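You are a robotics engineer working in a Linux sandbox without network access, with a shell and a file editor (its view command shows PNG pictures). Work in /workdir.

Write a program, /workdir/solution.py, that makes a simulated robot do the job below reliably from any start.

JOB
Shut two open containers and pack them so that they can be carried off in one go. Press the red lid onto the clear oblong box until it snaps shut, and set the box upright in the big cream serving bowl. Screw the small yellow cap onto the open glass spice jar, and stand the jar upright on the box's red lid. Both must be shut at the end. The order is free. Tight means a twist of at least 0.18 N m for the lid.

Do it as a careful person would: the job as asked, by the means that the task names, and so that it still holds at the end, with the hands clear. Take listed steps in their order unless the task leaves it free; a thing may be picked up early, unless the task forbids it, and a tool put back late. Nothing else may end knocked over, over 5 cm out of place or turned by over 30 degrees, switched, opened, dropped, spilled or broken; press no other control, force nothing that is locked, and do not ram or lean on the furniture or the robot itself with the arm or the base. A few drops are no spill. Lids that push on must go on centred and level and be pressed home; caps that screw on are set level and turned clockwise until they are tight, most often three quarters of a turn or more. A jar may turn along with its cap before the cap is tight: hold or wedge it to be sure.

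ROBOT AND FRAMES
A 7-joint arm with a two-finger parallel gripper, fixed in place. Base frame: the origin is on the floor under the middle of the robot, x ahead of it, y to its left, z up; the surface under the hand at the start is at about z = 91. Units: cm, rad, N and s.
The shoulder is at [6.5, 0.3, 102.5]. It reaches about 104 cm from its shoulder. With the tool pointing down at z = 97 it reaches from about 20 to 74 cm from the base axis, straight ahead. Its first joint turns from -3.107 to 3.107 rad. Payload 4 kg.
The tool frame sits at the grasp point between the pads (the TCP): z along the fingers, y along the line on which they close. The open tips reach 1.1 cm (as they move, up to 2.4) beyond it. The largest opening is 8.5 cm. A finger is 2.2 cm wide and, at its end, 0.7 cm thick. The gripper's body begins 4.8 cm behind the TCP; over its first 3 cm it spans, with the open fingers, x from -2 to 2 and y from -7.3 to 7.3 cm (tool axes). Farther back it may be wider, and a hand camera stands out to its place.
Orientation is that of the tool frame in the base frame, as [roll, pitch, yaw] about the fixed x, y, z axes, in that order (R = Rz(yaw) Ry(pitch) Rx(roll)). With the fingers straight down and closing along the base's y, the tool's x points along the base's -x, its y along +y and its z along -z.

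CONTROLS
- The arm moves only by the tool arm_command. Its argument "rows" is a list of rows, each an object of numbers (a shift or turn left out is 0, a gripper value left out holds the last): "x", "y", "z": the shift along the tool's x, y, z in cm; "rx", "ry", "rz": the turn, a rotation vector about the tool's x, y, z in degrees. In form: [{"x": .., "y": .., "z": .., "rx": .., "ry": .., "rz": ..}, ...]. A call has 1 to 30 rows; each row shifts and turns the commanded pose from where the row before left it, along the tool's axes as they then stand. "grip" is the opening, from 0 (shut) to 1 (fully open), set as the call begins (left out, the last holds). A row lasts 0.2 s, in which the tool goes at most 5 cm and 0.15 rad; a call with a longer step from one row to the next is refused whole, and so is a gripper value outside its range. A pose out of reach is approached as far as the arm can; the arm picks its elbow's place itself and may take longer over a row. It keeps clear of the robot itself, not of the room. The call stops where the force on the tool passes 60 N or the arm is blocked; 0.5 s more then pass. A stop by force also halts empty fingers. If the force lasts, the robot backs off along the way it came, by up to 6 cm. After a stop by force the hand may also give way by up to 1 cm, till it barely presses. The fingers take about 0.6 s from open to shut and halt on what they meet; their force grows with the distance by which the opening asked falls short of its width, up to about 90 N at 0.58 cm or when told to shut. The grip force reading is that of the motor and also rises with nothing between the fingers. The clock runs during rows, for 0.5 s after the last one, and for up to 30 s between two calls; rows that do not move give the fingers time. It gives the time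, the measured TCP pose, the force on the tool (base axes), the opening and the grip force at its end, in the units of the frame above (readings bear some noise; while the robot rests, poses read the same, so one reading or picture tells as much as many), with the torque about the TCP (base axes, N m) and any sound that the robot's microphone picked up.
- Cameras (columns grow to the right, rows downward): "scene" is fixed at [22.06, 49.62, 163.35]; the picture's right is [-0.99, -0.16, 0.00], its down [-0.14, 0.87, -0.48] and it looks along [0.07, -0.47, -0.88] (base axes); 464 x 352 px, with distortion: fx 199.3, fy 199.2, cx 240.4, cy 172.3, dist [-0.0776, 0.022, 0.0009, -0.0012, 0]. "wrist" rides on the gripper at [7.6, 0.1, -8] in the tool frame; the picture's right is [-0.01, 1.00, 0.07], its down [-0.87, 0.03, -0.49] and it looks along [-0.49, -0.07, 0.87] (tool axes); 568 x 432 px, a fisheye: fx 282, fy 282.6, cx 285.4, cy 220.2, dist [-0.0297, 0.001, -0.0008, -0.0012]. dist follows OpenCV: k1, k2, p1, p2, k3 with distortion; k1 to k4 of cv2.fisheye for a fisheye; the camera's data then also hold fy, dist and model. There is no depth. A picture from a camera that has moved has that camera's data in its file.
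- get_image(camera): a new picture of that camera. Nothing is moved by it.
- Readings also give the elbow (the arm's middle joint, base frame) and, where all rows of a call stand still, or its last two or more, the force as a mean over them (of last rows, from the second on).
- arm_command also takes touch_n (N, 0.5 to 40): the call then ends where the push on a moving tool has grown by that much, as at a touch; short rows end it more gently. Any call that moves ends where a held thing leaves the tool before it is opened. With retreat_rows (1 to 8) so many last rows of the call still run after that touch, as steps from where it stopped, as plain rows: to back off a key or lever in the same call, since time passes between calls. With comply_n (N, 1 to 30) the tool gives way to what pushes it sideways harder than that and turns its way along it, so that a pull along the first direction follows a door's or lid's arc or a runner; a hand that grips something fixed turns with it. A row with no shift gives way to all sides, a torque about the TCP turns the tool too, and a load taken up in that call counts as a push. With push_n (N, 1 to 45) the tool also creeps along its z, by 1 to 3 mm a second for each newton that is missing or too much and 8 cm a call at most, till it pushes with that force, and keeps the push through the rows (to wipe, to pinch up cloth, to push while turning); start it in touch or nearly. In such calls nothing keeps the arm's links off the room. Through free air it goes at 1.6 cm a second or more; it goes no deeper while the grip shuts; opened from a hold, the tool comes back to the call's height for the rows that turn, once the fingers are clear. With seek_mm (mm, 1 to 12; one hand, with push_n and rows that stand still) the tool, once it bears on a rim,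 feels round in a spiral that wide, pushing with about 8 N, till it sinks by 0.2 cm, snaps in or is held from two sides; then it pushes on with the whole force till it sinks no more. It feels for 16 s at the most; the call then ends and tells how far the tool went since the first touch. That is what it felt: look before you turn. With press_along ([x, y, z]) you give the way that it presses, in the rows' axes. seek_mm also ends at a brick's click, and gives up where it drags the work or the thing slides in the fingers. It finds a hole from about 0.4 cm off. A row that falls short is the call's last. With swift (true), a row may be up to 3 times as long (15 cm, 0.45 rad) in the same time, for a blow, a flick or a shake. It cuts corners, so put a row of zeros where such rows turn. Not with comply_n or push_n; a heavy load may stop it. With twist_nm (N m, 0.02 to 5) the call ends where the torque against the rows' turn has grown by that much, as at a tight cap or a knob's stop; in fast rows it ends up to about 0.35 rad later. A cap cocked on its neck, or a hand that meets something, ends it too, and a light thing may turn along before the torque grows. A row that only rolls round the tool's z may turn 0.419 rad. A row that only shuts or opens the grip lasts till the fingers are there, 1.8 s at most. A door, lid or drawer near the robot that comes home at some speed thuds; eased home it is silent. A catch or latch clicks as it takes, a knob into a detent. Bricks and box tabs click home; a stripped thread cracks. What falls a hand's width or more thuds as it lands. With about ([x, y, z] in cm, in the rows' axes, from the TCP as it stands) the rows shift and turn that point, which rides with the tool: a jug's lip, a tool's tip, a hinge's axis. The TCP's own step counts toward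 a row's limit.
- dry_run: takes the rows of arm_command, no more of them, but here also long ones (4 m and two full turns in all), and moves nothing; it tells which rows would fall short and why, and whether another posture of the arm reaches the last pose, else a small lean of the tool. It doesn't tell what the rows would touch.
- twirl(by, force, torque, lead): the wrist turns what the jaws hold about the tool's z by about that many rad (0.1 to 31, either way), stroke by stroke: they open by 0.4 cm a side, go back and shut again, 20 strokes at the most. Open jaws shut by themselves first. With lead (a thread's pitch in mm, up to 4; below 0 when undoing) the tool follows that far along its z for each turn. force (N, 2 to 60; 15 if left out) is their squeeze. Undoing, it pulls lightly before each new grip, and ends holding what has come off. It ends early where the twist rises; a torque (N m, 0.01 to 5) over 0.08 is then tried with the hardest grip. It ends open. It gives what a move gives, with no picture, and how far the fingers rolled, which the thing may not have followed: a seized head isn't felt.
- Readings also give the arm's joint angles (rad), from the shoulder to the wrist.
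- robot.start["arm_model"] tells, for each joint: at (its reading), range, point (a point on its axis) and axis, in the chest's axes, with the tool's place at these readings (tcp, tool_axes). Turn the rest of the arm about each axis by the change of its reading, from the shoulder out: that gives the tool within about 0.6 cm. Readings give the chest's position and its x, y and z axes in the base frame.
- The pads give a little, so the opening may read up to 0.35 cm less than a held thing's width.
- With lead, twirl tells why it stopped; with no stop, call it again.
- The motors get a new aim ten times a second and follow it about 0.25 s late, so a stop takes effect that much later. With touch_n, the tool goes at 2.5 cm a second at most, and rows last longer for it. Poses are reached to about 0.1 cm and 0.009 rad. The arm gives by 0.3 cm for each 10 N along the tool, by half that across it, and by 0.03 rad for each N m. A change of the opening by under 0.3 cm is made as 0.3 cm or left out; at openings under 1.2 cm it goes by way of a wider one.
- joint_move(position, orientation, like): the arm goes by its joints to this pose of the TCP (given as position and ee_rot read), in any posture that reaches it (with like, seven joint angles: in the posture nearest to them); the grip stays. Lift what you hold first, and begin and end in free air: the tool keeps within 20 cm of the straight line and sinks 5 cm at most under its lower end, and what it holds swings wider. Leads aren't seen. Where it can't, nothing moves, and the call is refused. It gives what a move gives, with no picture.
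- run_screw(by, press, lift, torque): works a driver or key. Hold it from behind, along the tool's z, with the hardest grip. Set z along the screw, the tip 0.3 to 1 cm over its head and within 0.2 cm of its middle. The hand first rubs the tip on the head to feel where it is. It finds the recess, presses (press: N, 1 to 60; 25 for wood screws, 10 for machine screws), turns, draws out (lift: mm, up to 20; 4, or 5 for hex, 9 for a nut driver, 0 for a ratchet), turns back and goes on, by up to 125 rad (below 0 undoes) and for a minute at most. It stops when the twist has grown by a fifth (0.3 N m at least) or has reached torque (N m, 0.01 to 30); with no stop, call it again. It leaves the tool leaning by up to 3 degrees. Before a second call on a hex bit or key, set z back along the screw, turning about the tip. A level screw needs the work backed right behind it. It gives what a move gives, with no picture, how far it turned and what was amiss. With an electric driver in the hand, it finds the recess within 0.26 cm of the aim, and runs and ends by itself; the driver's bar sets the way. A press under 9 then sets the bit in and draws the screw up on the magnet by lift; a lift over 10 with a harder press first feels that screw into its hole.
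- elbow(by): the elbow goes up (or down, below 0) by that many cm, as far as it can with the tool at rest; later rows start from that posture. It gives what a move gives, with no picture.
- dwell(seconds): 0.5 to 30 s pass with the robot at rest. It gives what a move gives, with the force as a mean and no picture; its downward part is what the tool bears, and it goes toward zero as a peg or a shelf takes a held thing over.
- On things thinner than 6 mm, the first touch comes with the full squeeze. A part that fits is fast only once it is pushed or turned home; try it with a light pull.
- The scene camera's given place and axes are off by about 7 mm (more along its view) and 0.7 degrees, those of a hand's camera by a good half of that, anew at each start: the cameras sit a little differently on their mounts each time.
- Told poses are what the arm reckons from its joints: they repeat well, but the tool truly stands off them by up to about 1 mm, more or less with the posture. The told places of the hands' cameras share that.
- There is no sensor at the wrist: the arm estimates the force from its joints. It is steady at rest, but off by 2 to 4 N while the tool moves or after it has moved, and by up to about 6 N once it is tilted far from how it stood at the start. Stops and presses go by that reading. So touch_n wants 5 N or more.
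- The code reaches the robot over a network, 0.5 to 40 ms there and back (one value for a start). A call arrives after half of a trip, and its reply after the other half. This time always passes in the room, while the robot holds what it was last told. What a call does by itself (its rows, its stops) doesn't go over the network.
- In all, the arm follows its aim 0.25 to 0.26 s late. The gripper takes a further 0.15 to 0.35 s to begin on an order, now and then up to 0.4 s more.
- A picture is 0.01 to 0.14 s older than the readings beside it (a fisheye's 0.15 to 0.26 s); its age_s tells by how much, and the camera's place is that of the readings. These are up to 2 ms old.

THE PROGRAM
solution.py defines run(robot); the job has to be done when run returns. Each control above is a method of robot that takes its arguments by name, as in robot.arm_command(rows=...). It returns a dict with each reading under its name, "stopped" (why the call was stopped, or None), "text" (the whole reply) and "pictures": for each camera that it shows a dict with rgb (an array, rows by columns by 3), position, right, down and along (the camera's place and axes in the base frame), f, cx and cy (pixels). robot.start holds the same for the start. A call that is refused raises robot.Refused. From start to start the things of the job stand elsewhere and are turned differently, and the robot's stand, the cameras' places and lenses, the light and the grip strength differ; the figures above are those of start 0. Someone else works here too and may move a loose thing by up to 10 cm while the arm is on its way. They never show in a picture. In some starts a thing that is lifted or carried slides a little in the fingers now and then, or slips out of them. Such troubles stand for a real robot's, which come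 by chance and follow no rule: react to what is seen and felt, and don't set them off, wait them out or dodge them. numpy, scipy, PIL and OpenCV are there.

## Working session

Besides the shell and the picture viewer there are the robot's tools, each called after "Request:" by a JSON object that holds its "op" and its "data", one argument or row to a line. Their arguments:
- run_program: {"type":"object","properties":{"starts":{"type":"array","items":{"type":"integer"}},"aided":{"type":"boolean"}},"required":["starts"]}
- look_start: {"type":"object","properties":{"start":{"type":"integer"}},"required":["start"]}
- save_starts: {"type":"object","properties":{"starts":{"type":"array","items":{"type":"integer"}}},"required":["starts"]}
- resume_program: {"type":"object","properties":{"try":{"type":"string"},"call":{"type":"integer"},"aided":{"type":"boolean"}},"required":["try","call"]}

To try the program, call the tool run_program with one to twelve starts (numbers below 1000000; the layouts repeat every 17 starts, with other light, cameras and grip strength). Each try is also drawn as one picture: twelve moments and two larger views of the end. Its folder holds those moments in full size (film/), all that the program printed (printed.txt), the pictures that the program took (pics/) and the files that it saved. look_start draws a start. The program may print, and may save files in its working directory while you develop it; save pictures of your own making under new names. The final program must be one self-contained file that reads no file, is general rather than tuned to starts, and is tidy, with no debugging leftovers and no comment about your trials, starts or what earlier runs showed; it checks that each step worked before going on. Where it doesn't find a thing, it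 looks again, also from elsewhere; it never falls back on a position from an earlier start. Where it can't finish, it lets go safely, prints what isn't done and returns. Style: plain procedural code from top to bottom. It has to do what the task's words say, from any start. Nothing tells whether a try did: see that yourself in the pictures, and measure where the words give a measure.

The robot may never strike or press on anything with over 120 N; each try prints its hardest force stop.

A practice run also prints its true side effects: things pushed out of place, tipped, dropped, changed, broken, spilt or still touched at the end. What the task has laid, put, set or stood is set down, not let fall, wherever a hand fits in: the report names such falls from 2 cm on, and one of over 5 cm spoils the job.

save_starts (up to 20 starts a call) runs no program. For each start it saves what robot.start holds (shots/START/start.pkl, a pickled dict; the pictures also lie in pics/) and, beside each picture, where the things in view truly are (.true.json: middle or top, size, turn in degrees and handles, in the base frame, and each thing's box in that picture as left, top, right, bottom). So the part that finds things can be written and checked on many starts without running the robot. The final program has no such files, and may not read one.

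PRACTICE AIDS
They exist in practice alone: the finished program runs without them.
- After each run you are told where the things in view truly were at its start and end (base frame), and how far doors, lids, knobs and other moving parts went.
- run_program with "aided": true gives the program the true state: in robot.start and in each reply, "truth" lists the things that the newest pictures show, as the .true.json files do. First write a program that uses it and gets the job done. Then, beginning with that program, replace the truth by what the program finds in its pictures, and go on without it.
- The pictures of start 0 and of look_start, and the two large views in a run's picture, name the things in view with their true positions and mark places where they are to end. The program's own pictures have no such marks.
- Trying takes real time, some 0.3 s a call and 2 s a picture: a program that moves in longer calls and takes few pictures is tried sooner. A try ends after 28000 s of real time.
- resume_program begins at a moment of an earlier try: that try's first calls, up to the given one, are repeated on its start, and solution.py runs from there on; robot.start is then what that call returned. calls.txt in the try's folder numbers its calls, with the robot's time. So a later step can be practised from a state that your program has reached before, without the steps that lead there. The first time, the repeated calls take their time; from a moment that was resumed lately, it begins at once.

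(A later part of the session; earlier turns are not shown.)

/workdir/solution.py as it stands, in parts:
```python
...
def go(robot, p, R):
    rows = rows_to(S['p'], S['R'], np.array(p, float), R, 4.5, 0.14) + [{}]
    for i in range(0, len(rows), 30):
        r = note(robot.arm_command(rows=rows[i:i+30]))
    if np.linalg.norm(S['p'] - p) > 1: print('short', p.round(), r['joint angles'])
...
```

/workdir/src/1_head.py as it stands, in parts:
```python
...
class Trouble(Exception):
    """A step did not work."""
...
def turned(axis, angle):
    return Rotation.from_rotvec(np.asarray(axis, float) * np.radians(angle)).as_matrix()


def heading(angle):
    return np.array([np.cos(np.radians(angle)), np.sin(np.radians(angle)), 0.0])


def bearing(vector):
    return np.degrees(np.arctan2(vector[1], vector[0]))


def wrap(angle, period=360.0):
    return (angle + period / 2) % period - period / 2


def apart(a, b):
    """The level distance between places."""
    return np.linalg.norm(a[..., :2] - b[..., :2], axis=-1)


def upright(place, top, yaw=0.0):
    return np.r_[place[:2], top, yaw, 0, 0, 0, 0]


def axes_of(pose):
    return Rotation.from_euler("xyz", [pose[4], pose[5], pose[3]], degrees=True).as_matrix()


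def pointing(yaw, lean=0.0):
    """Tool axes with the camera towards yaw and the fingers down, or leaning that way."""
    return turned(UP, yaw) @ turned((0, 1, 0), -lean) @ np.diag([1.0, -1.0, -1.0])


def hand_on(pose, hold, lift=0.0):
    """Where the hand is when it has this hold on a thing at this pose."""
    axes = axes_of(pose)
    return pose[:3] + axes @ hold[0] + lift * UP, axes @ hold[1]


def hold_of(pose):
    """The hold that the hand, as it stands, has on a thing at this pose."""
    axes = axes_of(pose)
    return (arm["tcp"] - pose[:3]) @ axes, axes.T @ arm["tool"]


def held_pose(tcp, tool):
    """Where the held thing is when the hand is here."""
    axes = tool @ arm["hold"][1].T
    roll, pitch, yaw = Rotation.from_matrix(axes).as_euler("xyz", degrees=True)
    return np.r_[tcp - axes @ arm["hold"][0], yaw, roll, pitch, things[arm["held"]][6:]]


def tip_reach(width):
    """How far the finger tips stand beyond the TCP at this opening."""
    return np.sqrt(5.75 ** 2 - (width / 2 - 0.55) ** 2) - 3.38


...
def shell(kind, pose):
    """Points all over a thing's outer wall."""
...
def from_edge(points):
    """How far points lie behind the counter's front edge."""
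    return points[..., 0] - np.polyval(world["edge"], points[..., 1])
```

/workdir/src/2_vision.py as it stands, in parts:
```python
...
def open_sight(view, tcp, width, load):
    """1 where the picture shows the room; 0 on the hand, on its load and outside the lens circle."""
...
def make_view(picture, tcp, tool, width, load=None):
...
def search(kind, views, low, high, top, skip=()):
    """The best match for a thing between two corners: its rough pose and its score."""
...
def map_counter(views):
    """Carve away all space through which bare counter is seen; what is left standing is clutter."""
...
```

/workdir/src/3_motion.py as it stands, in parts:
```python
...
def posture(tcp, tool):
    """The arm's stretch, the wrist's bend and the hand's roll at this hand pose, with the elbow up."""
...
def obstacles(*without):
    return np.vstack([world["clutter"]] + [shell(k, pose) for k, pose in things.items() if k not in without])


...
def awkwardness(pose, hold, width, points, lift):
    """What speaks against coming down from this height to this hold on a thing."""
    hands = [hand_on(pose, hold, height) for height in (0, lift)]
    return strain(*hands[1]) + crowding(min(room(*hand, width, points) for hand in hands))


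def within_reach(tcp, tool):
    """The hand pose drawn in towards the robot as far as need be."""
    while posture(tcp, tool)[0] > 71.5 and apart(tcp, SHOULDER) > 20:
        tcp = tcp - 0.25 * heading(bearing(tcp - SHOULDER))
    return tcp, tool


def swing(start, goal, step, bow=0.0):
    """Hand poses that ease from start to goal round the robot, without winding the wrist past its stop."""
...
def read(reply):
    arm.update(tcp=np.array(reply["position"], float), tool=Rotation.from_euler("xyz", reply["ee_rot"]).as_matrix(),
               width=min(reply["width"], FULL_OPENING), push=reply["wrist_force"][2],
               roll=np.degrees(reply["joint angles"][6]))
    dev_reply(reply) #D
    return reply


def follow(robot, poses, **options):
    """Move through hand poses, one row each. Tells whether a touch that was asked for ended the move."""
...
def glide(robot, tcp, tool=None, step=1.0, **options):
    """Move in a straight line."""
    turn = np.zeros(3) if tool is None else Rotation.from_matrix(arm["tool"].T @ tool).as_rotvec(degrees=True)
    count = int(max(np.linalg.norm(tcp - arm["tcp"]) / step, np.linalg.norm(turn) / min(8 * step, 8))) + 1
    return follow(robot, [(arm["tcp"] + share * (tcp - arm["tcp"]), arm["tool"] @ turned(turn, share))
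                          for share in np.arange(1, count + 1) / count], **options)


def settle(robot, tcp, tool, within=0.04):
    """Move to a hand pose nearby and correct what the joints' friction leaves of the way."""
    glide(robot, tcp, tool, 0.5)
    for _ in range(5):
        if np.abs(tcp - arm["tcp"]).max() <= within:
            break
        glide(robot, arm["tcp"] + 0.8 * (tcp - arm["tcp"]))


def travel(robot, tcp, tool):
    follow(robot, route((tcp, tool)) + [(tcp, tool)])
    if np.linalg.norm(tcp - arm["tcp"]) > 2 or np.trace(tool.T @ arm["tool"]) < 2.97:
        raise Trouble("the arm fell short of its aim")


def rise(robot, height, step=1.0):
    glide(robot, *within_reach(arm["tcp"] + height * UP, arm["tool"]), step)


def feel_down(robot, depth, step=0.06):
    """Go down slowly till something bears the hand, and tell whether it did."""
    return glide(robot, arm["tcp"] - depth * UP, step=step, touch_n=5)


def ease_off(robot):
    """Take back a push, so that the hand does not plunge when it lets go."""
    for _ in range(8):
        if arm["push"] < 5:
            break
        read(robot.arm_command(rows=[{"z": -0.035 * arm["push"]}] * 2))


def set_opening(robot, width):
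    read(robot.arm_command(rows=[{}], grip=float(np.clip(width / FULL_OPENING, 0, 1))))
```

```bash
cd /workdir && cat > src/4_look.py <<'EOF'


# ---------------------------------------------------------------- looking

AREA = ((35, -62), (86, 55))
SURVEY = ((36, 44, 0), (12, 44, 0), (-12, 44, 0), (-36, 44, 0), (-36, 58, -65), (-8, 58, -65), (-4, 58, 65), (26, 58, 65))
SLACK = {"lid": (2, 2, 2, 10, 0, 0, 0.2, 0.2), "box": (1, 1, 0, 5, 0, 0, 0.2, 0.2), "cap": (2, 2, 0, 0, 0, 0, 0.1, 0.1),
         "jar": (0.5, 0.5, 0, 0, 0, 0, 0, 0), "bowl": (2, 2, 1, 0, 0, 0, 0.4, 0.4)}
LEAST_SCORE = {"lid": 0.5, "box": 0.26, "cap": 0.5, "jar": 0.4, "bowl": 0.4}


def snap(robot):
    load = shell(arm["held"], held_pose(arm["tcp"], arm["tool"])) if arm["held"] else None
    picture = robot.get_image(camera="wrist")["pictures"]["wrist"]
    dev_picture(picture, load) #D
    return make_view(picture, arm["tcp"], arm["tool"], arm["width"], load)


def leaning(angle, lean, turn):
    return pointing(angle, lean) @ turned(UP, -turn)


def unwind(robot):
    """Bring the arm high over the counter into a posture with the elbow up and the wrist in mid range."""
    rise(robot, max(world["counter"] + 30 - arm["tcp"][2], 0), 3.0)
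    angle = bearing(arm["tcp"] - SHOULDER)
    place = np.r_[(SHOULDER + 42 * heading(angle))[:2], world["counter"] + 30]
    read(robot.joint_move(position=place.tolist(), like=[float(np.radians(angle)), 0.3, 0, 1.3, 0, 1.5, 0],
                          orientation=Rotation.from_matrix(pointing(angle, 15)).as_euler("xyz").tolist()))


def survey(robot, shift=0):
    """Pictures of the whole counter."""
    unwind(robot)
    views = []
    for angle, radius, turn in SURVEY:
        place = SHOULDER + radius * heading(angle + shift)
        travel(robot, np.r_[place[:2], world["counter"] + 28], leaning(angle + shift, 17, turn))
        views.append(snap(robot))
    return views


def look_at(robot, kind, turn):
    """A picture from close above a thing, aimed past whatever the hand holds."""
    target = things[kind][:3] - tall[kind] / 2 * UP
    angle, height = bearing(target - SHOULDER), world["counter"] + TALLEST + (8 if kind == "bowl" else 3.5)
    eye, sight = np.array([8.0, 0.0, -8.0]), np.array([-0.42 if kind == "jar" else -0.16, 0.0, 1.0])
    if arm["held"]:
        height += tall[arm["held"]]
        sight[:2] = 0, -0.11 * ((held_pose(arm["tcp"], arm["tool"])[:3] - arm["tcp"]) @ arm["tool"])[1]
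    for lean in range(0, 60, 3):
        tool = leaning(angle, lean, turn)
        tcp = target - tool @ (eye + sight * (target[2] - height - tool[2] @ eye) / (tool[2] @ sight))
        if posture(tcp, tool)[0] < 70:
            break
    travel(robot, tcp, tool)
    return snap(robot)


def taken_places(kind):
    """Places where a pale or brown thing can't be, as another thing stands there."""
    radii = {"cap": 3.5, "lid": 5, "bowl": 12} if kind in ("box", "jar") else {}
    return [(things[other], radius) for other, radius in radii.items() if other != arm["held"]]


def spot(kind, views, radius):
    """The thing's pose if the pictures show it this near to where it is expected, or None."""
    guess = things[kind]
    pose, score = search(kind, views, guess[:2] - radius, guess[:2] + radius, guess[2], taken_places(kind))
    slack = np.add(SLACK[kind], (0, 0, 0, 0, 5, 5, 0, 0) if kind == "lid" else 0)
    found, _, share = fit({kind: pose}, {kind: slack}, views, (1.5, 0.9, 0.5, 0.3) if kind == "lid" else (0.5, 0.3, 0.3))
    dev_pose("spot r%g score %.2f share %.2f" % (radius, score, share[kind]), kind, found[kind]) #D
    if score > LEAST_SCORE[kind] and share[kind] > 0.45 and np.abs(pose - guess)[:2].max() < radius - 0.5:
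        return found[kind]
    return None


def locate(robot, kind):
    """Look closely at a thing from two sides. Where it isn't found, survey the counter anew."""
    ruled_out = []
    for attempt in range(6):
        turn = (70 if arm["roll"] > 0 else -70) * (1 - 0.08 * attempt)
        views, guess = [look_at(robot, kind, turn), look_at(robot, kind, -turn)], things[kind]
        pose = spot(kind, views, 2.5)
        pose = spot(kind, views, 13) if pose is None else pose
        if pose is None:
            views = survey(robot, 6 * (-1) ** attempt)
            things[kind] = search(kind, views, *AREA, world["counter"] + tall[kind], taken_places(kind) + ruled_out)[0]
            ruled_out.append((things[kind], 5))
            map_counter(views)
            continue
        things[kind] = pose
        if apart(pose, guess) < 4:
            return pose
    raise Trouble(f"the {kind} is nowhere to be seen")


def check_place(robot, kind, leeway=1.0):
    """Make sure from where the hand is that nobody has moved a thing."""
    pose = spot(kind, [snap(robot)], 3)
    if pose is None or apart(pose, things[kind]) > leeway:
        print("CHECK FAILED", kind) #D
        if dev_unmoved(kind): return #D
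        raise Trouble(f"the {kind} has moved")


def take_stock(robot):
    """Find the things, the counter and the clutter, and how the camera sits on the hand."""
    for shift in (0, 6, -6):
        views = survey(robot, shift)
        rough = {kind: search(kind, views, *AREA, world["counter"] + HEIGHT[kind])[0] for kind in ("lid", "cap", "bowl")}
        slack = {kind: np.maximum(SLACK[kind], (0, 0, 2, 0, 0, 0, 0, 0)) for kind in rough}
        found, mount, share = fit(rough, slack, views, (1.5, 0.9, 0.5, 0.3), (0.4, 0.4, 0.4, 0.5, 0.5, 0.5))
        if share["lid"] > 0.7:
            things.update(found)
            world.update(mount=mount, counter=found["lid"][2] - HEIGHT["lid"])
            for kind in ("box", "jar"):
                things[kind] = search(kind, views, *AREA, world["counter"] + HEIGHT[kind], taken_places(kind))[0]
            map_counter(views)
            set_counter(world["counter"])
            for kind in things: dev_pose("survey", kind, things[kind]) #D
            return
    raise Trouble("the lid is nowhere to be seen")


def set_counter(height):
    """Take over a better measure of the counter's height."""
    change = height - world["counter"]
    world["counter"] = height
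    world["mount"][2] -= change
    world["clutter"][:, 2] += change
    for kind, pose in things.items():
        pose[2] = height + tall[kind]
EOF
cat > src/5_job.py <<'EOF'


# ---------------------------------------------------------------- taking and putting

HOVER = 2.0


def holds_on(kind):
    """The opening to come with, and the ways to hold a thing, each with what speaks against it."""
    if kind == "lid":
        return 2.5, [(0.3 * abs(shift), (np.array([shift, RIM / 2 - 4.9, tip_reach(0) - RECESS]), pointing(yaw)))
                     for shift in (0, -2, 2) for yaw in (0, 180)]
    if kind == "box":
        walls = (((0, -3.9, -0.3), 0), ((7.5, 0, -0.3), 90))
        return 3.0, [(0.01 * (lean + yaw), (np.array(place), pointing(yaw + turn, lean)))
                     for place, yaw in walls for turn in (0, 180) for lean in (0, 15, 30)]
    if tall[kind] > 5:
        return 7.5, [(0.01 * abs(lean - 30), ((6.3 - tall[kind]) * UP, pointing(0, lean))) for lean in (15, 30, 45)]
    return 6.0, [(0.05 * abs(lean), ((0.75 + 0.015 * abs(lean)) * UP, pointing(0, lean))) for lean in (0, -18, 18)]


def handiest(kind, pose, hold, width, points, lift=HOVER):
    """Of a thing's like-looking turns, the one that suits this hold best, with what speaks against it."""
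    options = []
    for turn in range(0, 360, 180 if kind in ("lid", "box") else 15):
        alike = upright(pose, pose[2], pose[3] + turn)
        roll = posture(*hand_on(alike, hold))[2]
        options.append((awkwardness(alike, hold, width, points, lift) + 0.002 * abs(roll), alike))
    return min(options, key=lambda option: option[0])


def choose(kind, goal, support=None):
    """The best way to bring a thing to its goal: what speaks against it, the hold, and both poses turned to suit."""
    width, holds = holds_on(kind)
    options = []
    for cost, hold in holds:
        taking, start = handiest(kind, things[kind], hold, width, obstacles(kind))
        putting, end = handiest(kind, goal, hold, width, obstacles(kind, support), 2 * HOVER)
        options.append((cost + taking + putting, hold, start, end))
    return min(options, key=lambda option: option[0])


def close_on(robot, kind, hold, narrowest, widest):
    set_opening(robot, 0)
    if not narrowest < arm["width"] < widest:
        raise Trouble(f"the fingers missed the {kind}")
    arm.update(held=kind, hold=hold, gripped=arm["width"])


def check_hold():
    if arm["width"] < arm["gripped"] - 0.5:
        raise Trouble(f"the {arm['held']} slipped out of the fingers")


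def touch_lid(robot, tool):
    """Touch the lid's middle with shut fingers, and tell how high its top is."""
    lid = things["lid"]
    set_opening(robot, 0)
    travel(robot, lid[:3] + HOVER * UP - tip_reach(0) * tool[:, 2], tool)
    check_place(robot, "lid", 0.6)
    settle(robot, lid[:3] + 0.8 * UP - tip_reach(0) * tool[:, 2], tool, 0.15)
    if not feel_down(robot, 2.6):
        raise Trouble("the lid was not felt")
    dev_state("touch") #D
    return arm["tcp"][2] + tip_reach(0) * tool[2, 2] - 1.1 * abs(tool[2, 0]) + RECESS


def pinch_rim(robot, hold):
    """Take the lid by its raised rim. The rim is so low that its height is felt first."""
    lid = things["lid"]
    lid[2] = touch_lid(robot, hand_on(lid, hold)[1])
    rise(robot, 1.2)
    set_opening(robot, holds_on("lid")[0])
    settle(robot, *hand_on(lid, hold, 1.0), 0.1)
    settle(robot, *hand_on(lid, hold), 0.03)
    close_on(robot, "lid", hold, RIM - 0.3, RIM + 0.3)
    dev_state("pinched") #D


def reach_round(robot, kind, hold):
    """Come down on a thing with open fingers."""
    width, clear = holds_on(kind)[0], max(tip_reach(0) - hold[0][2], 0) + 1.0
    set_opening(robot, width)
    tcp, tool = hand_on(things[kind], hold)
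    travel(robot, tcp - clear * tool[:, 2], tool)
    check_place(robot, kind)
    if glide(robot, tcp, tool, 0.45, touch_n=8):
        raise Trouble(f"the hand met something on its way to the {kind}")
    settle(robot, tcp, tool, 0.1)


def release(robot):
    """Open the fingers and draw them back."""
    kind, hold = arm["held"], arm["hold"]
    ease_off(robot)
    things[kind], arm["held"] = held_pose(arm["tcp"], arm["tool"]), None
    set_opening(robot, holds_on(kind)[0])
    back = max(tip_reach(0) - hold[0][2], 0) + 1.0
    glide(robot, *within_reach(arm["tcp"] - back * arm["tool"][:, 2], arm["tool"]))
    dev_state("released") #D


def set_down(robot, goal):
    """Carry the held thing to its goal, lower it till it stands, and let go."""
    rise(robot, 0.8, 0.4)
    travel(robot, *hand_on(goal, arm["hold"], 0.8))
    check_hold()
    settle(robot, *hand_on(goal, arm["hold"], 0.8), 0.1)
    dev_state("over goal") #D
    if not feel_down(robot, 1.8):
        raise Trouble(f"nothing bears the {arm['held']}")
    dev_state("down") #D
    release(robot)


def spot_cost(kind, places):
    """What speaks against working on a thing at these places: reach, the counter's edge and things nearby."""
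    points = obstacles(kind)
    needed = SHAPE[kind][0] + np.where(points[:, 2] > world["counter"] + tall[kind] + 1, 10, 6)
    lack = np.array([(needed - apart(points, place)).max() for place in places])
    return np.maximum([lack, apart(places, SHOULDER) - 56, SHAPE[kind][0] + 5 - from_edge(places)], 0).sum(0)


def make_handy(robot, kind):
    """Move a thing to the nearest place with room to work on it."""
    pose, places = things[kind], world["bare"][::3]
    place = places[np.argmin(spot_cost(kind, places) + 0.1 * apart(places, pose))]
    _, hold, things[kind], goal = choose(kind, upright(place, pose[2], pose[3]))
    reach_round(robot, kind, hold)
    close_on(robot, kind, hold, *{"box": (-0.1, 1.2), "cap": (3.5, 4.2), "jar": (3.9, 4.6)}[kind])
    set_down(robot, goal)


# ---------------------------------------------------------------- the box

# The lid's way onto the box: along, across, its top over the box's, roll and pitch. One end tab hooks over
# the box and then the other, which centres the light box between them; the far skirt draws it straight.
SEATING = ((0.4, 0.4, 3.7, 0, 4), (0.4, 0.4, 2.65, 0, 4), (-0.23, 0.4, 2.65, 0, 4), (-0.23, 0.4, 2.1, 0, 0),
           (0.23, 0.4, 2.1, 0, 0), (0, 0.4, 2.1, 0, 0), (0, 0.4, 1.7, -5, 0), (0, -0.3, 1.7, -5, 0), (0, -0.3, 1.05, 0, 0))


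def over_box(along, across, height, roll=0.0, pitch=0.0):
    box = things["box"]
    return np.r_[box[:3] + axes_of(box) @ (along, across, height), box[3], roll, pitch, 0, 0]


def see_hold(view):
    """Measure how the lid sits in the fingers."""
    view = dict(view, open=open_sight(view, arm["tcp"], arm["width"], None))
    expected = held_pose(arm["tcp"], arm["tool"])
    found, _, share = fit({"lid": expected}, {"lid": (1, 0.3, 0.02, 1, 3, 3, 0, 0)}, [view])
    dev_pose("in hand share %.2f" % share["lid"], "lid", found["lid"]); dev_pose("   expected", "lid", expected) #D
    if share["lid"] < 0.3:
        raise Trouble("the lid does not sit right in the fingers")
    arm["hold"] = hold_of(found["lid"])


def lay_lid(robot):
    box = locate(robot, "box")
    locate(robot, "lid")
    cost, hold, start, goal = choose("lid", over_box(0, 0, 1), "box")
    print("lid hold cost", round(cost, 2), hold[0]) #D
    things["lid"][3:6], box[3] = start[3:6], goal[3]
    pinch_rim(robot, hold)
    set_counter(things["lid"][2] - HEIGHT["lid"])
    rise(robot, 0.8, 0.4)
    travel(robot, *hand_on(over_box(0, 5, 3.7), hold))
    check_hold()
    view = snap(robot)
    see_hold(view)
    found, _, share = fit({"box": box}, {"box": (0.3, 0.3, 0, 1, 0, 0, 0, 0)}, [view], (0.5, 0.3, 0.2))
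    dev_pose("beside share %.2f" % share["box"], "box", found["box"]) #D
    things["box"] = found["box"]
    for stage in SEATING:
        settle(robot, *hand_on(over_box(*stage), arm["hold"]), 0.05)
        dev_fit(stage) #D
    check_hold()
    release(robot)


def press_lid(robot):
    lid = things["lid"]
    holds = [(np.zeros(3), pointing(0, lean)) for lean in (0, 6, 12)]
    above = upright(lid, lid[2] + tip_reach(0), bearing(arm["tool"][:, 0]))
    options = [(handiest("cap", above, hold, 0, obstacles("lid", "box")), hold, 0.3 * n) for n, hold in enumerate(holds)]
    (_, above), hold, _ = min(options, key=lambda option: option[0][0] + option[2])
    top = touch_lid(robot, hand_on(above, hold)[1]) - world["counter"]
    print("loose top", round(top, 2)) #D
    if top > SHUT_BOX + 0.35:
        raise Trouble("the lid lies askew on the box")
    for force in (30, 45):
        reply = read(robot.arm_command(rows=[{}] * 8, push_n=force, press_along=(-UP @ arm["tool"]).tolist()))
        dev_state("pressed") #D
        if "snap" in str(reply.get("heard")):
            break
    ease_off(robot)
    rise(robot, HOVER)
    things["lid"], tall["lid"] = upright(lid, world["counter"] + SHUT_BOX, lid[3]), SHUT_BOX
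    del things["box"]


def shut_box(robot):
    lay_lid(robot)
    press_lid(robot)


def stow_box(robot):
    bowl = locate(robot, "bowl")
    lid = locate(robot, "lid")
    top = world["counter"] + BOX_IN_BOWL + SHUT_BOX
    plans = [choose("lid", upright(bowl, top, bearing(bowl[:3] - SHOULDER) + yaw)) for yaw in range(0, 180, 30)]
    cost, hold, start, goal = min(plans, key=lambda plan: plan[0])
    print("box hold cost", round(cost, 2), hold[0]) #D
    lid[3:6] = start[3:6]
    pinch_rim(robot, hold)
    rise(robot, 0.8, 0.4)
    travel(robot, *hand_on(goal, hold, HOVER))
    check_hold()
    view = snap(robot)
    see_hold(view)
    settle(robot, *hand_on(goal, arm["hold"], 0.6), 0.1)
    settle(robot, *hand_on(goal, arm["hold"], 0.05), 0.05)
    dev_state("in bowl") #D
    release(robot)


# ---------------------------------------------------------------- the jar

def centre(robot, kind, height, narrowest, widest):
    """Grip a round thing twice, crosswise, which tells exactly where its middle is. It stays in the hand."""
    width, points = holds_on(kind)[0], obstacles(kind)
    holds = [((height - tall[kind]) * UP, pointing(yaw)) for yaw in (0, 45, 90)]
    turns = [upright(things[kind], things[kind][2], yaw) for yaw in range(0, 360, 15)]
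    costs = [sum(awkwardness(pose, hold, width, points, HOVER) + 0.001 * abs(posture(*hand_on(pose, hold))[2])
                 for hold in holds) for pose in turns]
    print("centre cost", kind, round(min(costs), 2)) #D
    pose = things[kind] = turns[np.argmin(costs)]
    reach_round(robot, kind, holds[0])
    for hold in holds[::2]:
        arm["held"] = None
        set_opening(robot, width)
        settle(robot, *hand_on(pose, hold), 0.05)
        close_on(robot, kind, hold, narrowest, widest)
        jaws = arm["tool"][:, 1]
        pose[:3] += jaws * (jaws @ (arm["tcp"] - pose[:3]))
        dev_pose("centred", kind, pose) #D
    arm["hold"] = hold_of(pose)


def shut_jar(robot):
    jar = locate(robot, "jar")
    if spot_cost("jar", jar[None, :3])[0] > 2:
        make_handy(robot, "jar")
    locate(robot, "cap")
    centre(robot, "jar", 6.8, 3.9, 4.6)
    release(robot)
    centre(robot, "cap", 2.55, 3.5, 4.2)
    jar = things["jar"]
    goal = upright(jar, world["counter"] + HEIGHT["jar"] + HEIGHT["cap"], bearing(jar[:3] - SHOULDER) + 30)
    rise(robot, 0.8, 0.4)
    travel(robot, *hand_on(goal, arm["hold"], HOVER))
    check_hold()
    check_place(robot, "jar")
    settle(robot, *hand_on(goal, arm["hold"], 0.3), 0.03)
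    dev_state("cap over jar") #D
    feel_down(robot, 2.2)
    dev_state("cap touch") #D
    if held_pose(arm["tcp"], arm["tool"])[2] > goal[2] - 0.7:
        read(robot.arm_command(rows=[{}] * 2, push_n=10, seek_mm=4))
        dev_state("seek") #D
    for stroke in range(6):
        tighten = stroke >= 2
        count = int((arm["roll"] + 120) / 12)
        rows = [{"rz": 2.0}] * 25 if tighten else [{"rz": 12.0}] * count
        if tighten:
            read(robot.arm_command(rows=[{}] * 6, push_n=45))
        reply = read(robot.arm_command(rows=rows, push_n=45 if tighten else 10, twist_nm=0.28))
        dev_state("stroke") #D
        ease_off(robot)
        if tighten and reply["stopped"]:
            break
        if arm["roll"] < -60:
            tcp = arm["tcp"]
            set_opening(robot, 6)
            follow(robot, swing((tcp, arm["tool"]), (tcp, pointing(bearing(tcp - SHOULDER) + 60)), 2))
            settle(robot, tcp, pointing(bearing(tcp - SHOULDER) + 60), 0.05)
            set_opening(robot, 0)
    release(robot)
    things["cap"], tall["cap"] = upright(things["cap"], world["counter"] + SHUT_JAR), SHUT_JAR
    del things["jar"]


def stow_jar(robot):
    lid = locate(robot, "lid")
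    locate(robot, "cap")
    top = world["counter"] + BOX_IN_BOWL + SHUT_BOX - RECESS + SHUT_JAR
    cost, hold, things["cap"], goal = choose("cap", upright(lid, top), "lid")
    print("jar hold cost", round(cost, 2)) #D
    reach_round(robot, "cap", hold)
    close_on(robot, "cap", hold, 3.9, 4.6)
    set_down(robot, goal)


def run(robot):
    dev_start(robot) #D
    arm.update(held=None)
    tall.update(HEIGHT)
    world.update(counter=91.0, mount=np.zeros(6), clutter=np.zeros((0, 3)))
    read(robot.start)
    try:
        take_stock(robot)
        shut_box(robot)
        stow_box(robot)
        shut_jar(robot)
        stow_jar(robot)
        unwind(robot)
    except (Trouble, robot.Refused) as trouble:
        print("TROUBLE", trouble)
        dev_state("trouble") #D
    finally: dev_end() #D
EOF
cat > dev/hook.py <<'EOF'


import pickle, time
np.set_printoptions(precision=2, suppress=True, linewidth=220)
DEV = {"truth": {}, "pics": [], "reply": None}
DEV_NAMES = {"food box": "box", "cumin jar": "jar", "serving bowl": "bowl"}

def dev_truth(reply):
    for t in reply.get("truth") or []:
        if "centre" not in t or "size" not in t: continue
        n = t["name"]
        if n == "lid": n = "lid" if max(t["size"]) > 8 else "cap"
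        DEV["truth"][DEV_NAMES.get(n, n)] = t

def dev_reply(reply):
    DEV["reply"] = reply
    dev_truth(reply)
    e = dev_extra(reply)
    if any("touch" not in x and "asked" not in x for x in e): print("   !! t", reply["t"], e)

def dev_extra(r):
    return [l[:200] for l in r['text'].split('\n') if l.split(':')[0] not in ('t','position','ee_rot','wrist_force','moment','width','grasp_force','joint angles','elbow','chest position','chest axes',"joints allow a turn about the tool's z of") and not l.startswith(("mean", "stops so"))]

def dev_start(robot):
    get = robot.get_image
    def get_image(**kw):
        r = get(**kw); dev_truth(r); return r
    robot.get_image = get_image

def dev_picture(picture, load):
    DEV["pics"].append(dict(pic=picture, p=arm["tcp"], R=arm["tool"], w=arm["width"], load=load, truth=dict(DEV["truth"]),
                            things={k: v.copy() for k, v in things.items()}, tall=dict(tall), held=arm["held"], hold=arm.get("hold"),
                            mount=world["mount"].copy(), counter=world["counter"], t=DEV["reply"]["t"],
                            stack=[f.name for f in __import__("traceback").extract_stack()][-6:-2]))

def dev_unmoved(kind):
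    t = DEV["truth"].get(kind)
    return t is not None and apart(np.array(t["centre"]), things[kind]) < 0.7

def dev_pose(tag, kind, pose):
    t = DEV["truth"].get(kind)
    if t is None: print(" #%d" % len(DEV["pics"]), tag, kind, pose); return
    print(" #%d" % len(DEV["pics"]), tag, kind, pose[:3], "err", np.r_[(pose[:3] - [*t["centre"][:2], t["foot_top_z"][1]]) @ turned(UP, pose[3]), wrap(pose[3] - t["yaw"], 180) * (kind in ("lid", "box"))], pose[4:], "tilt", t["tilt"])

def dev_fit(stage):
    T = DEV["truth"]
    if "lid" in T and "box" in T:
        print("   stage", stage, (np.array(T["lid"]["centre"]) - [*T["box"]["centre"][:2], T["box"]["foot_top_z"][1] - 0.84]) @ axes_of(things["box"]), wrap(T["lid"]["yaw"] - T["box"]["yaw"], 180), T["lid"]["tilt"], "box", T["box"]["centre"], T["box"]["tilt"], arm["width"])

def dev_state(tag):
    r = DEV["reply"]
    near = [(k, t["centre"], t["yaw"], t["tilt"]) for k, t in DEV["truth"].items() if k in SHAPE and apart(np.array(t["centre"]), arm["tcp"]) < 9]
    print(" ", tag, "t", r["t"], arm["tcp"] - [0, 0, world["counter"]], "F", r["wrist_force"], "Mz", r["moment"][2], "w", r["width"], "q7 %.0f" % arm["roll"], *near, r["stopped"] or "")

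def dev_end():
    pickle.dump(DEV["pics"], open("views.pkl", "wb"))
    print("end t", DEV["reply"]["t"], "pictures", len(DEV["pics"]), "cpu %.0f" % time.process_time())
EOF
cat > dev/build.sh <<'EOF'
#!/bin/sh
cd /workdir
if [ "$1" = final ]; then cat src/*.py | grep -v '#D$' > solution.py; else cat src/*.py dev/hook.py $2 > solution.py; fi
python -m py_compile solution.py && wc -l solution.py
EOF
chmod +x dev/build.sh; dev/build.sh dev
```

```text
1082 solution.py
```

Request:
{"op": "run_program", "data": {
  "starts": [2],
  "aided": true
}}

```text
start 2: the program ran to its end; ended at 86 s after 42 calls; force stops 0; side effects: food box/cap is still touched; picture: runs/018_start2/film.png
truly, at the start (base frame, cm): food box middle [53.2, 7.3, 94.3], turned -89.0 degrees; serving bowl top [53.5, -27.3, 92.1], turned -95.0 degrees; cumin jar middle [66.1, -6.3, 96.3], turned -65.0 degrees; lid middle [48.4, 34.8, 93.1], turned -120.0 degrees; serving bowl middle [53.5, -27.3, 96.3], turned -95.0 degrees; lid middle [42.2, -2.1, 92.2], turned -57.0 degrees
truly, at the end (base frame, cm): food box middle [53.2, 7.3, 94.3], turned -89.0 degrees; cumin jar middle [66.1, -6.3, 96.3], turned -65.0 degrees; lid middle [49.0, 34.6, 93.7], turned -120.0 degrees; pepper mill middle [61.0, 18.7, 97.2], turned -133.0 degrees; potato masher middle [67.3, 43.7, 94.2], turned 111.0 degrees; pepper mill head middle [61.0, 18.7, 105.6], turned to 0.0 degrees (shut 0.0, open 360.0); salt shaker middle [67.3, 11.7, 95.7], turned -84.0 degrees; fork middle [77.8, 40.2, 92.3], turned 94.0 degrees; lid middle [42.2, -2.1, 92.2], turned -57.0 degrees; lemon half middle [92.5, 40.9, 93.3]
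truly, parts that move: pepper mill head turns from 0 (shut) to 360 (open) degrees: 0 at the start, 0 to 0 on the way, 0 at the end; citrus press lever turns from 143 (shut) to 0 (open) degrees: -0 at the start, -0 to -0 on the way, -0 at the end
 #8 survey lid [48.4  34.8  93.74] err [ 0.    0.01 -0.16 -0.44] [0.   0.   0.04 0.02] tilt 0
 #8 survey cap [42.28 -2.05 92.86] err [ 0.08  0.05 -0.24  0.  ] [ 0.    0.    0.   -0.03] tilt 0
 #8 survey bowl [ 53.37 -27.29 100.96] err [-0.13  0.01 -0.34 -0.  ] [ 0.    0.    0.03 -0.15] tilt 0
 #8 survey box [53.2   7.2  97.11] err [-0.1   0.   -0.19 -1.  ] [0. 0. 0. 0.] tilt 0
 #8 survey jar [ 66.    -6.5  101.06] err [-0.1  -0.2  -0.24  0.  ] [0. 0. 0. 0.] tilt 0
 #10 spot r2.5 score 0.47 share 1.00 box [53.21  7.25 97.11] err [-0.05 -0.01 -0.19 -0.34] [ 0.    0.   -0.06 -0.02] tilt 0
 #12 spot r2.5 score 0.96 share 1.00 lid [48.38 34.76 93.81] err [-0.04 -0.   -0.09 -0.42] [ 0.25 -0.1   0.03  0.02] tilt 0
lid hold cost 0.25 [ 0.   -4.3   1.97]
 #13 spot r3 score 0.62 share 1.00 lid [48.4  34.78 93.94] err [-0.02 -0.01  0.04 -0.53] [ 0.18 -0.07  0.   -0.01] tilt 0
  touch t 75.1 [48.41 34.81  4.84] F [-2.5, -2.1, 0.4] Mz -0.07 w 0.0 q7 4 ('lid', [48.4, 34.8, 93.1], -120.0, 0) stopped in row 25: the force on the tool changed by as much as was asked; the commanded pose now lies on the row's line, as far along as the tool got
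TROUBLE the fingers missed the lid
  trouble t 86.1 [52.08 32.62  4.76] F [1.0, -2.6, -1.8] Mz -0.15 w 0.0 q7 8 ('lid', [49.0, 34.6, 93.7], -120.0, 16) 
end t 86.1 pictures 13 cpu 8
```

View /workdir/runs/018_start2/film.png

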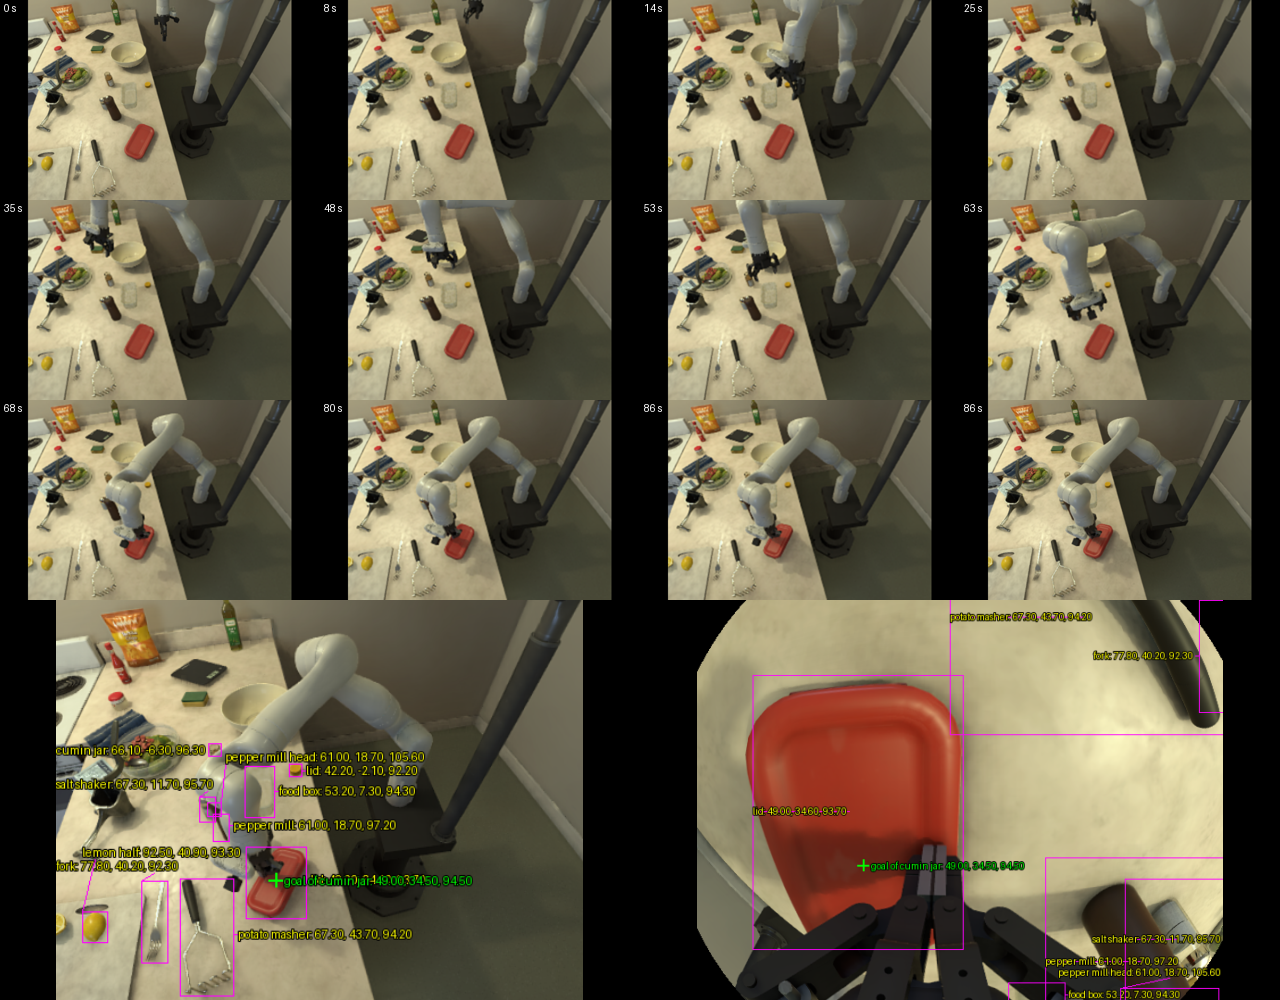

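```bash
cd /workdir && tail -18 runs/018_start2/calls.txt; wc -l src/*; cat runs/009*/printed.txt | cut -c1-230 | head -30
```

```text
25 62.9 s arm_command
26 62.9 s get_image
27 64.5 s arm_command
28 68.5 s arm_command
29 68.5 s get_image
30 69.6 s arm_command
31 75.1 s arm_command
32 76.0 s arm_command
33 77.1 s arm_command
34 79.4 s arm_command
35 80.1 s arm_command
36 81.2 s arm_command
37 82.0 s arm_command
38 82.7 s arm_command
39 83.4 s arm_command
40 84.1 s arm_command
41 84.8 s arm_command
42 86.1 s arm_command
  132 src/1_head.py
  276 src/2_vision.py
  164 src/3_motion.py
  133 src/4_look.py
  320 src/5_job.py
 1025 total
 [53.24, 7.27, 101.06] F [0.3, -3.3, -1.0] Mz -0.04 w 0.0 | ([53.3, 7.3, 97.3], -89.0, 0, [96.5, 98.2]) ([53.3, 7.3, 94.3], -89.0, 0, [91.3, 97.3]) []
touch [53.21, 7.32, 100.12] F [-2.1, -3.1, -1.3] Mz -0.18 w 0.0 | ([53.3, 7.3, 97.3], -89.0, 0, [96.5, 98.2]) ([53.3, 7.3, 94.3], -89.0, 0, [91.3, 97.3]) ['stopped in row 14: the force on the tool changed by as much as was asked']
push 10 [53.25, 7.32, 100.08] F [-5.9, -4.1, 10.8] Mz -0.18 w 0.0 | ([53.3, 7.3, 97.3], -89.0, 0, [96.5, 98.1]) ([53.3, 7.3, 94.3], -89.0, 0, [91.3, 97.3]) []
push 15 [53.24, 7.3, 99.97] F [-6.9, -3.5, 12.9] Mz -0.17 w 0.0 | ([53.3, 7.3, 97.2], -89.0, 0, [96.4, 98.0]) ([53.3, 7.3, 94.3], -89.0, 0, [91.3, 97.3]) ['heard: snap']
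{'stopped': None, 't': 48.1, 'position': [53.24, 7.3, 99.97], 'ee_rot': [3.138, 0.0, 1.595], 'wrist_force': [-6.9, -3.5, 12.9], 'mean force': [-6.92, -4.08, 13.33], 'moment': [0.5, -0.04, -0.17], 'width': 0.0, 'grasp_force': 69.9,
 [53.27, 7.31, 101.11] F [-0.7, -4.1, -0.3] Mz -0.26 w 0.0 | ([53.3, 7.3, 97.2], -89.0, 0, [96.4, 98.0]) ([53.3, 7.3, 94.3], -89.0, 0, [91.3, 97.3]) []
down [49.01, 7.19, 100.01] F [-1.0, -2.4, 0.1] Mz -0.05 w 2.48 | ([53.3, 7.3, 97.2], -89.0, 0, [96.4, 98.0]) ([53.3, 7.3, 94.3], -89.0, 0, [91.3, 97.3]) []
shut [49.04, 7.15, 100.09] F [-0.2, -4.1, -0.8] Mz -0.18 w 1.2 | ([53.3, 7.3, 97.2], -89.0, 0, [96.4, 98.0]) ([53.3, 7.3, 94.3], -89.0, 0, [91.3, 97.3]) []
up [48.95, 7.34, 112.11] F [-1.0, -3.9, -3.1] Mz -0.08 w 1.2 | ([53.2, 7.4, 109.2], -89.0, 1, [108.3, 110.1]) ([53.2, 7.4, 106.3], -89.0, 1, [103.2, 109.4]) []
 [48.94, 7.32, 112.07] F [-1.3, -4.0, -2.7] Mz -0.08 w 1.2 | ([53.2, 7.4, 109.2], -89.0, 1, [108.2, 110.1]) ([53.2, 7.4, 106.2], -89.0, 1, [103.1, 109.4]) []
over [49.21, -27.44, 112.26] F [-0.4, -0.8, -3.1] Mz -0.09 w 1.2 | ([53.5, -27.4, 109.4], -89.0, 0, [108.4, 110.3]) ([53.5, -27.4, 106.4], -89.0, 0, [103.3, 109.5]) []
in [49.27, -27.28, 103.28] F [-0.3, -3.0, -2.1] Mz 0.0 w 1.2 | ([53.6, -27.2, 100.4], -89.0, 0, [99.5, 101.3]) ([53.6, -27.2, 97.5], -89.0, 0, [94.4, 100.6]) []
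 [49.26, -27.3, 103.11] F [-0.4, -2.9, -0.6] Mz -0.02 w 1.2 | ([53.6, -27.2, 100.2], -89.0, 0, [99.3, 101.1]) ([53.6, -27.3, 97.3], -89.0, 0, [94.2, 100.4]) []
 [49.25, -27.3, 102.85] F [-2.4, -2.9, -1.5] Mz -0.09 w 1.2 | ([53.5, -27.2, 100.0], -89.0, 0, [99.1, 100.9]) ([53.5, -27.2, 97.1], -89.0, 0, [94.0, 100.2]) []
 [49.27, -27.33, 102.7] F [-3.6, -2.7, -2.1] Mz -0.11 w 1.2 | ([53.6, -27.2, 99.8], -89.0, 0, [98.9, 100.7]) ([53.6, -27.3, 96.9], -89.0, 0, [93.8, 100.0]) []
 [49.27, -27.36, 102.55] F [-1.8, -4.8, -1.0] Mz -0.08 w 1.2 | ([53.6, -27.3, 99.6], -89.0, 0, [98.7, 100.5]) ([53.6, -27.3, 96.7], -89.0, 0, [93.7, 99.8]) []
 [49.26, -27.4, 102.51] F [-2.6, -4.0, 4.4] Mz -0.05 w 1.2 | ([53.6, -27.3, 99.6], -89.0, 0, [98.7, 100.5]) ([53.6, -27.3, 96.7], -89.0, 0, [93.6, 99.8]) []
open [49.26, -27.4, 102.51] F [-1.7, -4.0, 1.4] Mz -0.06 w 2.56 | ([53.6, -27.3, 99.6], -89.0, 0, [98.7, 100.5]) ([53.6, -27.3, 96.7], -89.0, 0, [93.6, 99.8]) []
 [49.27, -27.34, 112.28] F [-1.0, -3.4, -1.6] Mz -0.02 w 2.56 | ([53.6, -27.3, 99.6], -89.0, 0, [98.7, 100.5]) ([53.6, -27.3, 96.7], -89.0, 0, [93.6, 99.8]) []
```

```bash
cd /workdir && cat > dev/x1.py <<'EOF'

def run(robot):
    dev_start(robot)
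    arm.update(held=None); tall.update(HEIGHT)
    world.update(counter=91.0, mount=np.zeros(6), clutter=np.zeros((0, 3)))
    read(robot.start)
    R = pointing(bearing(arm["tool"][:, 0]))
    for gain in (0.8, 0.5):
      for d in ([3, -2, 2], [-3, 2, -1], [0, 0, -1], [0.4, 0.3, 0], [-.4, -.3, 0]):
        p = arm["tcp"] + d
        glide(robot, p, R, 0.5); E = [arm["tcp"] - p]
        for i in range(5):
            glide(robot, arm["tcp"] + gain * (p - arm["tcp"])); E.append(arm["tcp"] - p)
        print(gain, d, *[(e * 100).round().astype(int) for e in E], Rotation.from_matrix(R.T @ arm["tool"]).as_rotvec(degrees=True))
    for k in range(2):
        rise(robot, 1.0); p = arm["tcp"] - UP
        glide(robot, p + 0.15 * UP, None, 0.15); E = [arm["tcp"] - p]
        for i in range(3):
            read(robot.arm_command(rows=[{}])); E.append(arm["tcp"] - p)
        for i in range(6):
            read(robot.arm_command(rows=[{"z": 0.03}])); E.append(arm["tcp"] - p)
        print(*[(e * 100).round().astype(int) for e in E])
EOF
dev/build.sh dev dev/x1.py
```

```text
1104 solution.py
```

Request:
{"op": "resume_program", "data": {
  "try": "018_start2",
  "call": 28,
  "aided": true
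}}

```text
start 2: the program ran to its end; ended at 136 s after 82 calls; force stops 0; side effects: none; picture: runs/019_start2/film.png
truly, at the start (base frame, cm): food box middle [53.2, 7.3, 94.3], turned -89.0 degrees; serving bowl top [53.5, -27.3, 92.1], turned -95.0 degrees; cumin jar middle [66.1, -6.3, 96.3], turned -65.0 degrees; lid middle [48.4, 34.8, 93.1], turned -120.0 degrees; serving bowl middle [53.5, -27.3, 96.3], turned -95.0 degrees; lid middle [42.2, -2.1, 92.2], turned -57.0 degrees
truly, at the end (base frame, cm): food box middle [53.2, 7.3, 94.3], turned -89.0 degrees; serving bowl top [53.5, -27.3, 92.1], turned -95.0 degrees; cumin jar middle [66.1, -6.3, 96.3], turned -65.0 degrees; lid middle [48.4, 34.8, 93.1], turned -120.0 degrees; pepper mill middle [61.0, 18.7, 97.2], turned -133.0 degrees; potato masher middle [67.3, 43.7, 94.2], turned 111.0 degrees; pepper mill head middle [61.0, 18.7, 105.6], turned to 0.0 degrees (shut 0.0, open 360.0); salt shaker middle [67.3, 11.7, 95.7], turned -84.0 degrees; fork middle [77.8, 40.2, 92.3], turned 94.0 degrees; lid middle [42.2, -2.1, 92.2], turned -57.0 degrees; lemon half middle [92.5, 40.9, 93.3]
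truly, parts that move: pepper mill head turns from 0 (shut) to 360 (open) degrees: 0 at the start, 0 to 0 on the way, 0 at the end; citrus press lever turns from 143 (shut) to 0 (open) degrees: -0 at the start, -0 to -0 on the way, -0 at the end
0.8 [3, -2, 2] [ 3  1 -4] [0 4 6] [ 1  4 -2] [ 1  4 -3] [ 0 -7  8] [ 2  2 -7] [ 0.21 -0.23  0.  ]
0.8 [-3, 2, -1] [-11   0  -4] [10  3  3] [-3  2  1] [-2  2  2] [-2  2  1] [-1 -9  2] [-0.32 -0.    0.17]
0.8 [0, 0, -1] [ 1  3 -6] [ 1  4 -4] [-1  4  7] [ 0 -7 -5] [2 3 0] [2 3 1] [0.03 0.52 0.06]
0.8 [0.4, 0.3, 0] [-5 -2  1] [ 4 -4 -2] [ 4 -4 -2] [-6 -2  1] [ 4  7 -1] [ 6 -4 -1] [ 0.21 -0.11  0.17]
0.8 [-0.4, -0.3, 0] [-1  1  2] [-3  2  6] [-3  3  7] [-3  3 -3] [-3  3 -2] [ 5 -9 -4] [-0.21  0.   -0.34]
0.5 [3, -2, 2] [-2  0 -5] [-3  3 -3] [-3  3 -2] [-4  3 -3] [-3  3 -3] [8 1 7] [-0.21 -0.    0.17]
0.5 [-3, 2, -1] [-6 -3  5] [-4 -5  3] [-3  4  3] [7 3 2] [-5 -4  0] [-1 -1 -3] [ 0.21 -0.11  0.11]
0.5 [0, 0, -1] [3 1 1] [ 5  0 -1] [ 5  0 -1] [-5  1 -1] [-5  0  0] [4 1 0] [ 0.26 -0.12 -0.34]
0.5 [0.4, 0.3, 0] [-2 -2  1] [-4 -2  2] [-4 -2  3] [ 2  4 -9] [5 4 4] [5 4 3] [-0.21 -0.    0.17]
0.5 [-0.4, -0.3, 0] [-2 -3 -5] [-1 -2 -5] [-1 -2 -6] [-3 -3  6] [-3 -3  6] [-2 -1 -2] [-0.21 -0.    0.17]
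[ 0  5 21] [ 0  5 22] [ 0  5 23] [ 0  5 22] [ 0  4 15] [-1  5 15] [-1  5 15] [-1  4  2] [-2  4  1] [-2  4  2]
[1 3 6] [1 4 9] [1 4 9] [1 4 8] [1 4 9] [1 4 9] [ 0  1 -3] [ 0  1 -3] [ 0  1 -2] [ -1   3 -11]
```

```bash
cd /workdir && python - <<'EOF'
s=open('src/3_motion.py').read()
s=s.replace('''def settle(robot, tcp, tool, within=0.04):''','''def settle(robot, tcp, tool, within):''')
s=s.replace('''    for _ in range(5):
        if np.abs(tcp - arm["tcp"]).max() <= within:''','''    for _ in range(20):
        if np.all(np.abs(tcp - arm["tcp"]) <= within):''')
open('src/3_motion.py','w').write(s)
EOF
cat > dev/x1.py <<'EOF'

def run(robot):
    dev_start(robot)
    arm.update(held=None); tall.update(HEIGHT)
    world.update(counter=91.0, mount=np.zeros(6), clutter=np.zeros((0, 3)))
    read(robot.start)
    R = pointing(bearing(arm["tool"][:, 0]))
    zs = []
    for step in (0.06, 0.06, 0.1, 0.03):
        feel_down(robot, 3 if not zs else 1.2, step); zs.append(arm["tcp"][2]); print("touch", step, arm["tcp"], arm["push"]); rise(robot, 0.7)
    for off in (0.0, 0.03, 0.06, 0.09, 0.12, 0.15, 0.18, 0.22, 0.26):
        T = DEV["truth"]["lid"]
        lid = upright(np.array(T["centre"]), np.mean(zs), T["yaw"] + 180)
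        hold = (np.array([0, -4.3, off]), pointing(0))
        if hand_on(lid, hold)[1][:, 0] @ arm["tool"][:, 0] < 0: hold = (hold[0], pointing(180))
        set_opening(robot, 2.5)
        settle(robot, *hand_on(lid, hold, 1.0), 0.1)
        t = DEV["reply"]["t"]
        settle(robot, *hand_on(lid, hold), (0.15, 0.15, 0.02)); z = arm["tcp"][2] - lid[2]; t = DEV["reply"]["t"] - t
        set_opening(robot, 0); z2 = arm["tcp"][2] - lid[2]; w = arm["width"]; a = DEV["truth"]["lid"]["tilt"]
        rise(robot, 1.0, 0.4); read(robot.dwell(seconds=8))
        print(off, "t %.1f z %.2f %.2f" % (t, z, z2), w, a, "up", arm["width"], DEV["truth"]["lid"]["tilt"], DEV["truth"]["lid"]["foot_top_z"], arm["tcp"][2])
        rise(robot, -0.9 if arm["width"] > 1 else 0, 0.4); set_opening(robot, 2.5); rise(robot, 1)
EOF
dev/build.sh dev dev/x1.py
```

```text
1105 solution.py
```

Request:
{"op": "resume_program", "data": {
  "try": "018_start2",
  "call": 28,
  "aided": true
}}

```text
start 2: the program ran to its end; ended at 269 s after 122 calls; force stops 0; side effects: none; picture: runs/020_start2/film.png
truly, at the start (base frame, cm): food box middle [53.2, 7.3, 94.3], turned -89.0 degrees; serving bowl top [53.5, -27.3, 92.1], turned -95.0 degrees; cumin jar middle [66.1, -6.3, 96.3], turned -65.0 degrees; lid middle [48.4, 34.8, 93.1], turned -120.0 degrees; serving bowl middle [53.5, -27.3, 96.3], turned -95.0 degrees; lid middle [42.2, -2.1, 92.2], turned -57.0 degrees
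truly, at the end (base frame, cm): food box middle [53.2, 7.3, 94.3], turned -89.0 degrees; lid middle [49.6, 34.4, 93.1], turned -122.0 degrees; pepper mill middle [61.0, 18.7, 97.2], turned -133.0 degrees; pepper mill head middle [61.0, 18.7, 105.6], turned to 0.0 degrees (shut 0.0, open 360.0); potato masher middle [67.3, 43.7, 94.2], turned 111.0 degrees; salt shaker middle [67.3, 11.7, 95.7], turned -84.0 degrees; fork middle [77.8, 40.2, 92.3], turned 94.0 degrees; lid middle [42.2, -2.1, 92.2], turned -57.0 degrees; lemon half middle [92.5, 40.9, 93.3]
truly, parts that move: pepper mill head turns from 0 (shut) to 360 (open) degrees: 0 at the start, 0 to 0 on the way, 0 at the end
touch 0.06 [48.3  34.73 95.91] -0.9
touch 0.06 [48.31 34.76 95.89] -0.8
touch 0.1 [48.3  34.78 95.89] -1.6
touch 0.03 [48.29 34.74 95.9 ] -2.4
0.0 t 1.2 z 0.01 0.08 1.2 0 up 1.2 0 [93.2, 94.9] 96.92
0.03 t 1.1 z 0.01 0.02 1.2 2 up 1.2 2 [93.2, 95.2] 96.9
0.06 t 0.9 z 0.07 0.06 1.2 0 up 1.2 0 [93.3, 95.0] 96.98
0.09 t 2.6 z 0.07 0.08 1.2 0 up 1.2 0 [93.3, 95.0] 96.96
0.12 t 3.3 z 0.11 0.11 1.2 0 up 1.2 0 [93.2, 94.9] 96.97
0.15 t 5.9 z 0.13 0.12 1.2 0 up 1.2 0 [93.3, 95.0] 97.06
0.18 t 13.8 z 0.19 0.21 0.0 6 up 0.0 0 [92.3, 93.9] 97.08
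0.22 t 1.2 z 0.23 0.25 0.0 5 up 0.0 0 [92.3, 93.9] 97.08
0.26 t 1.8 z 0.25 0.28 0.0 4 up 0.0 0 [92.3, 93.9] 97.15
```

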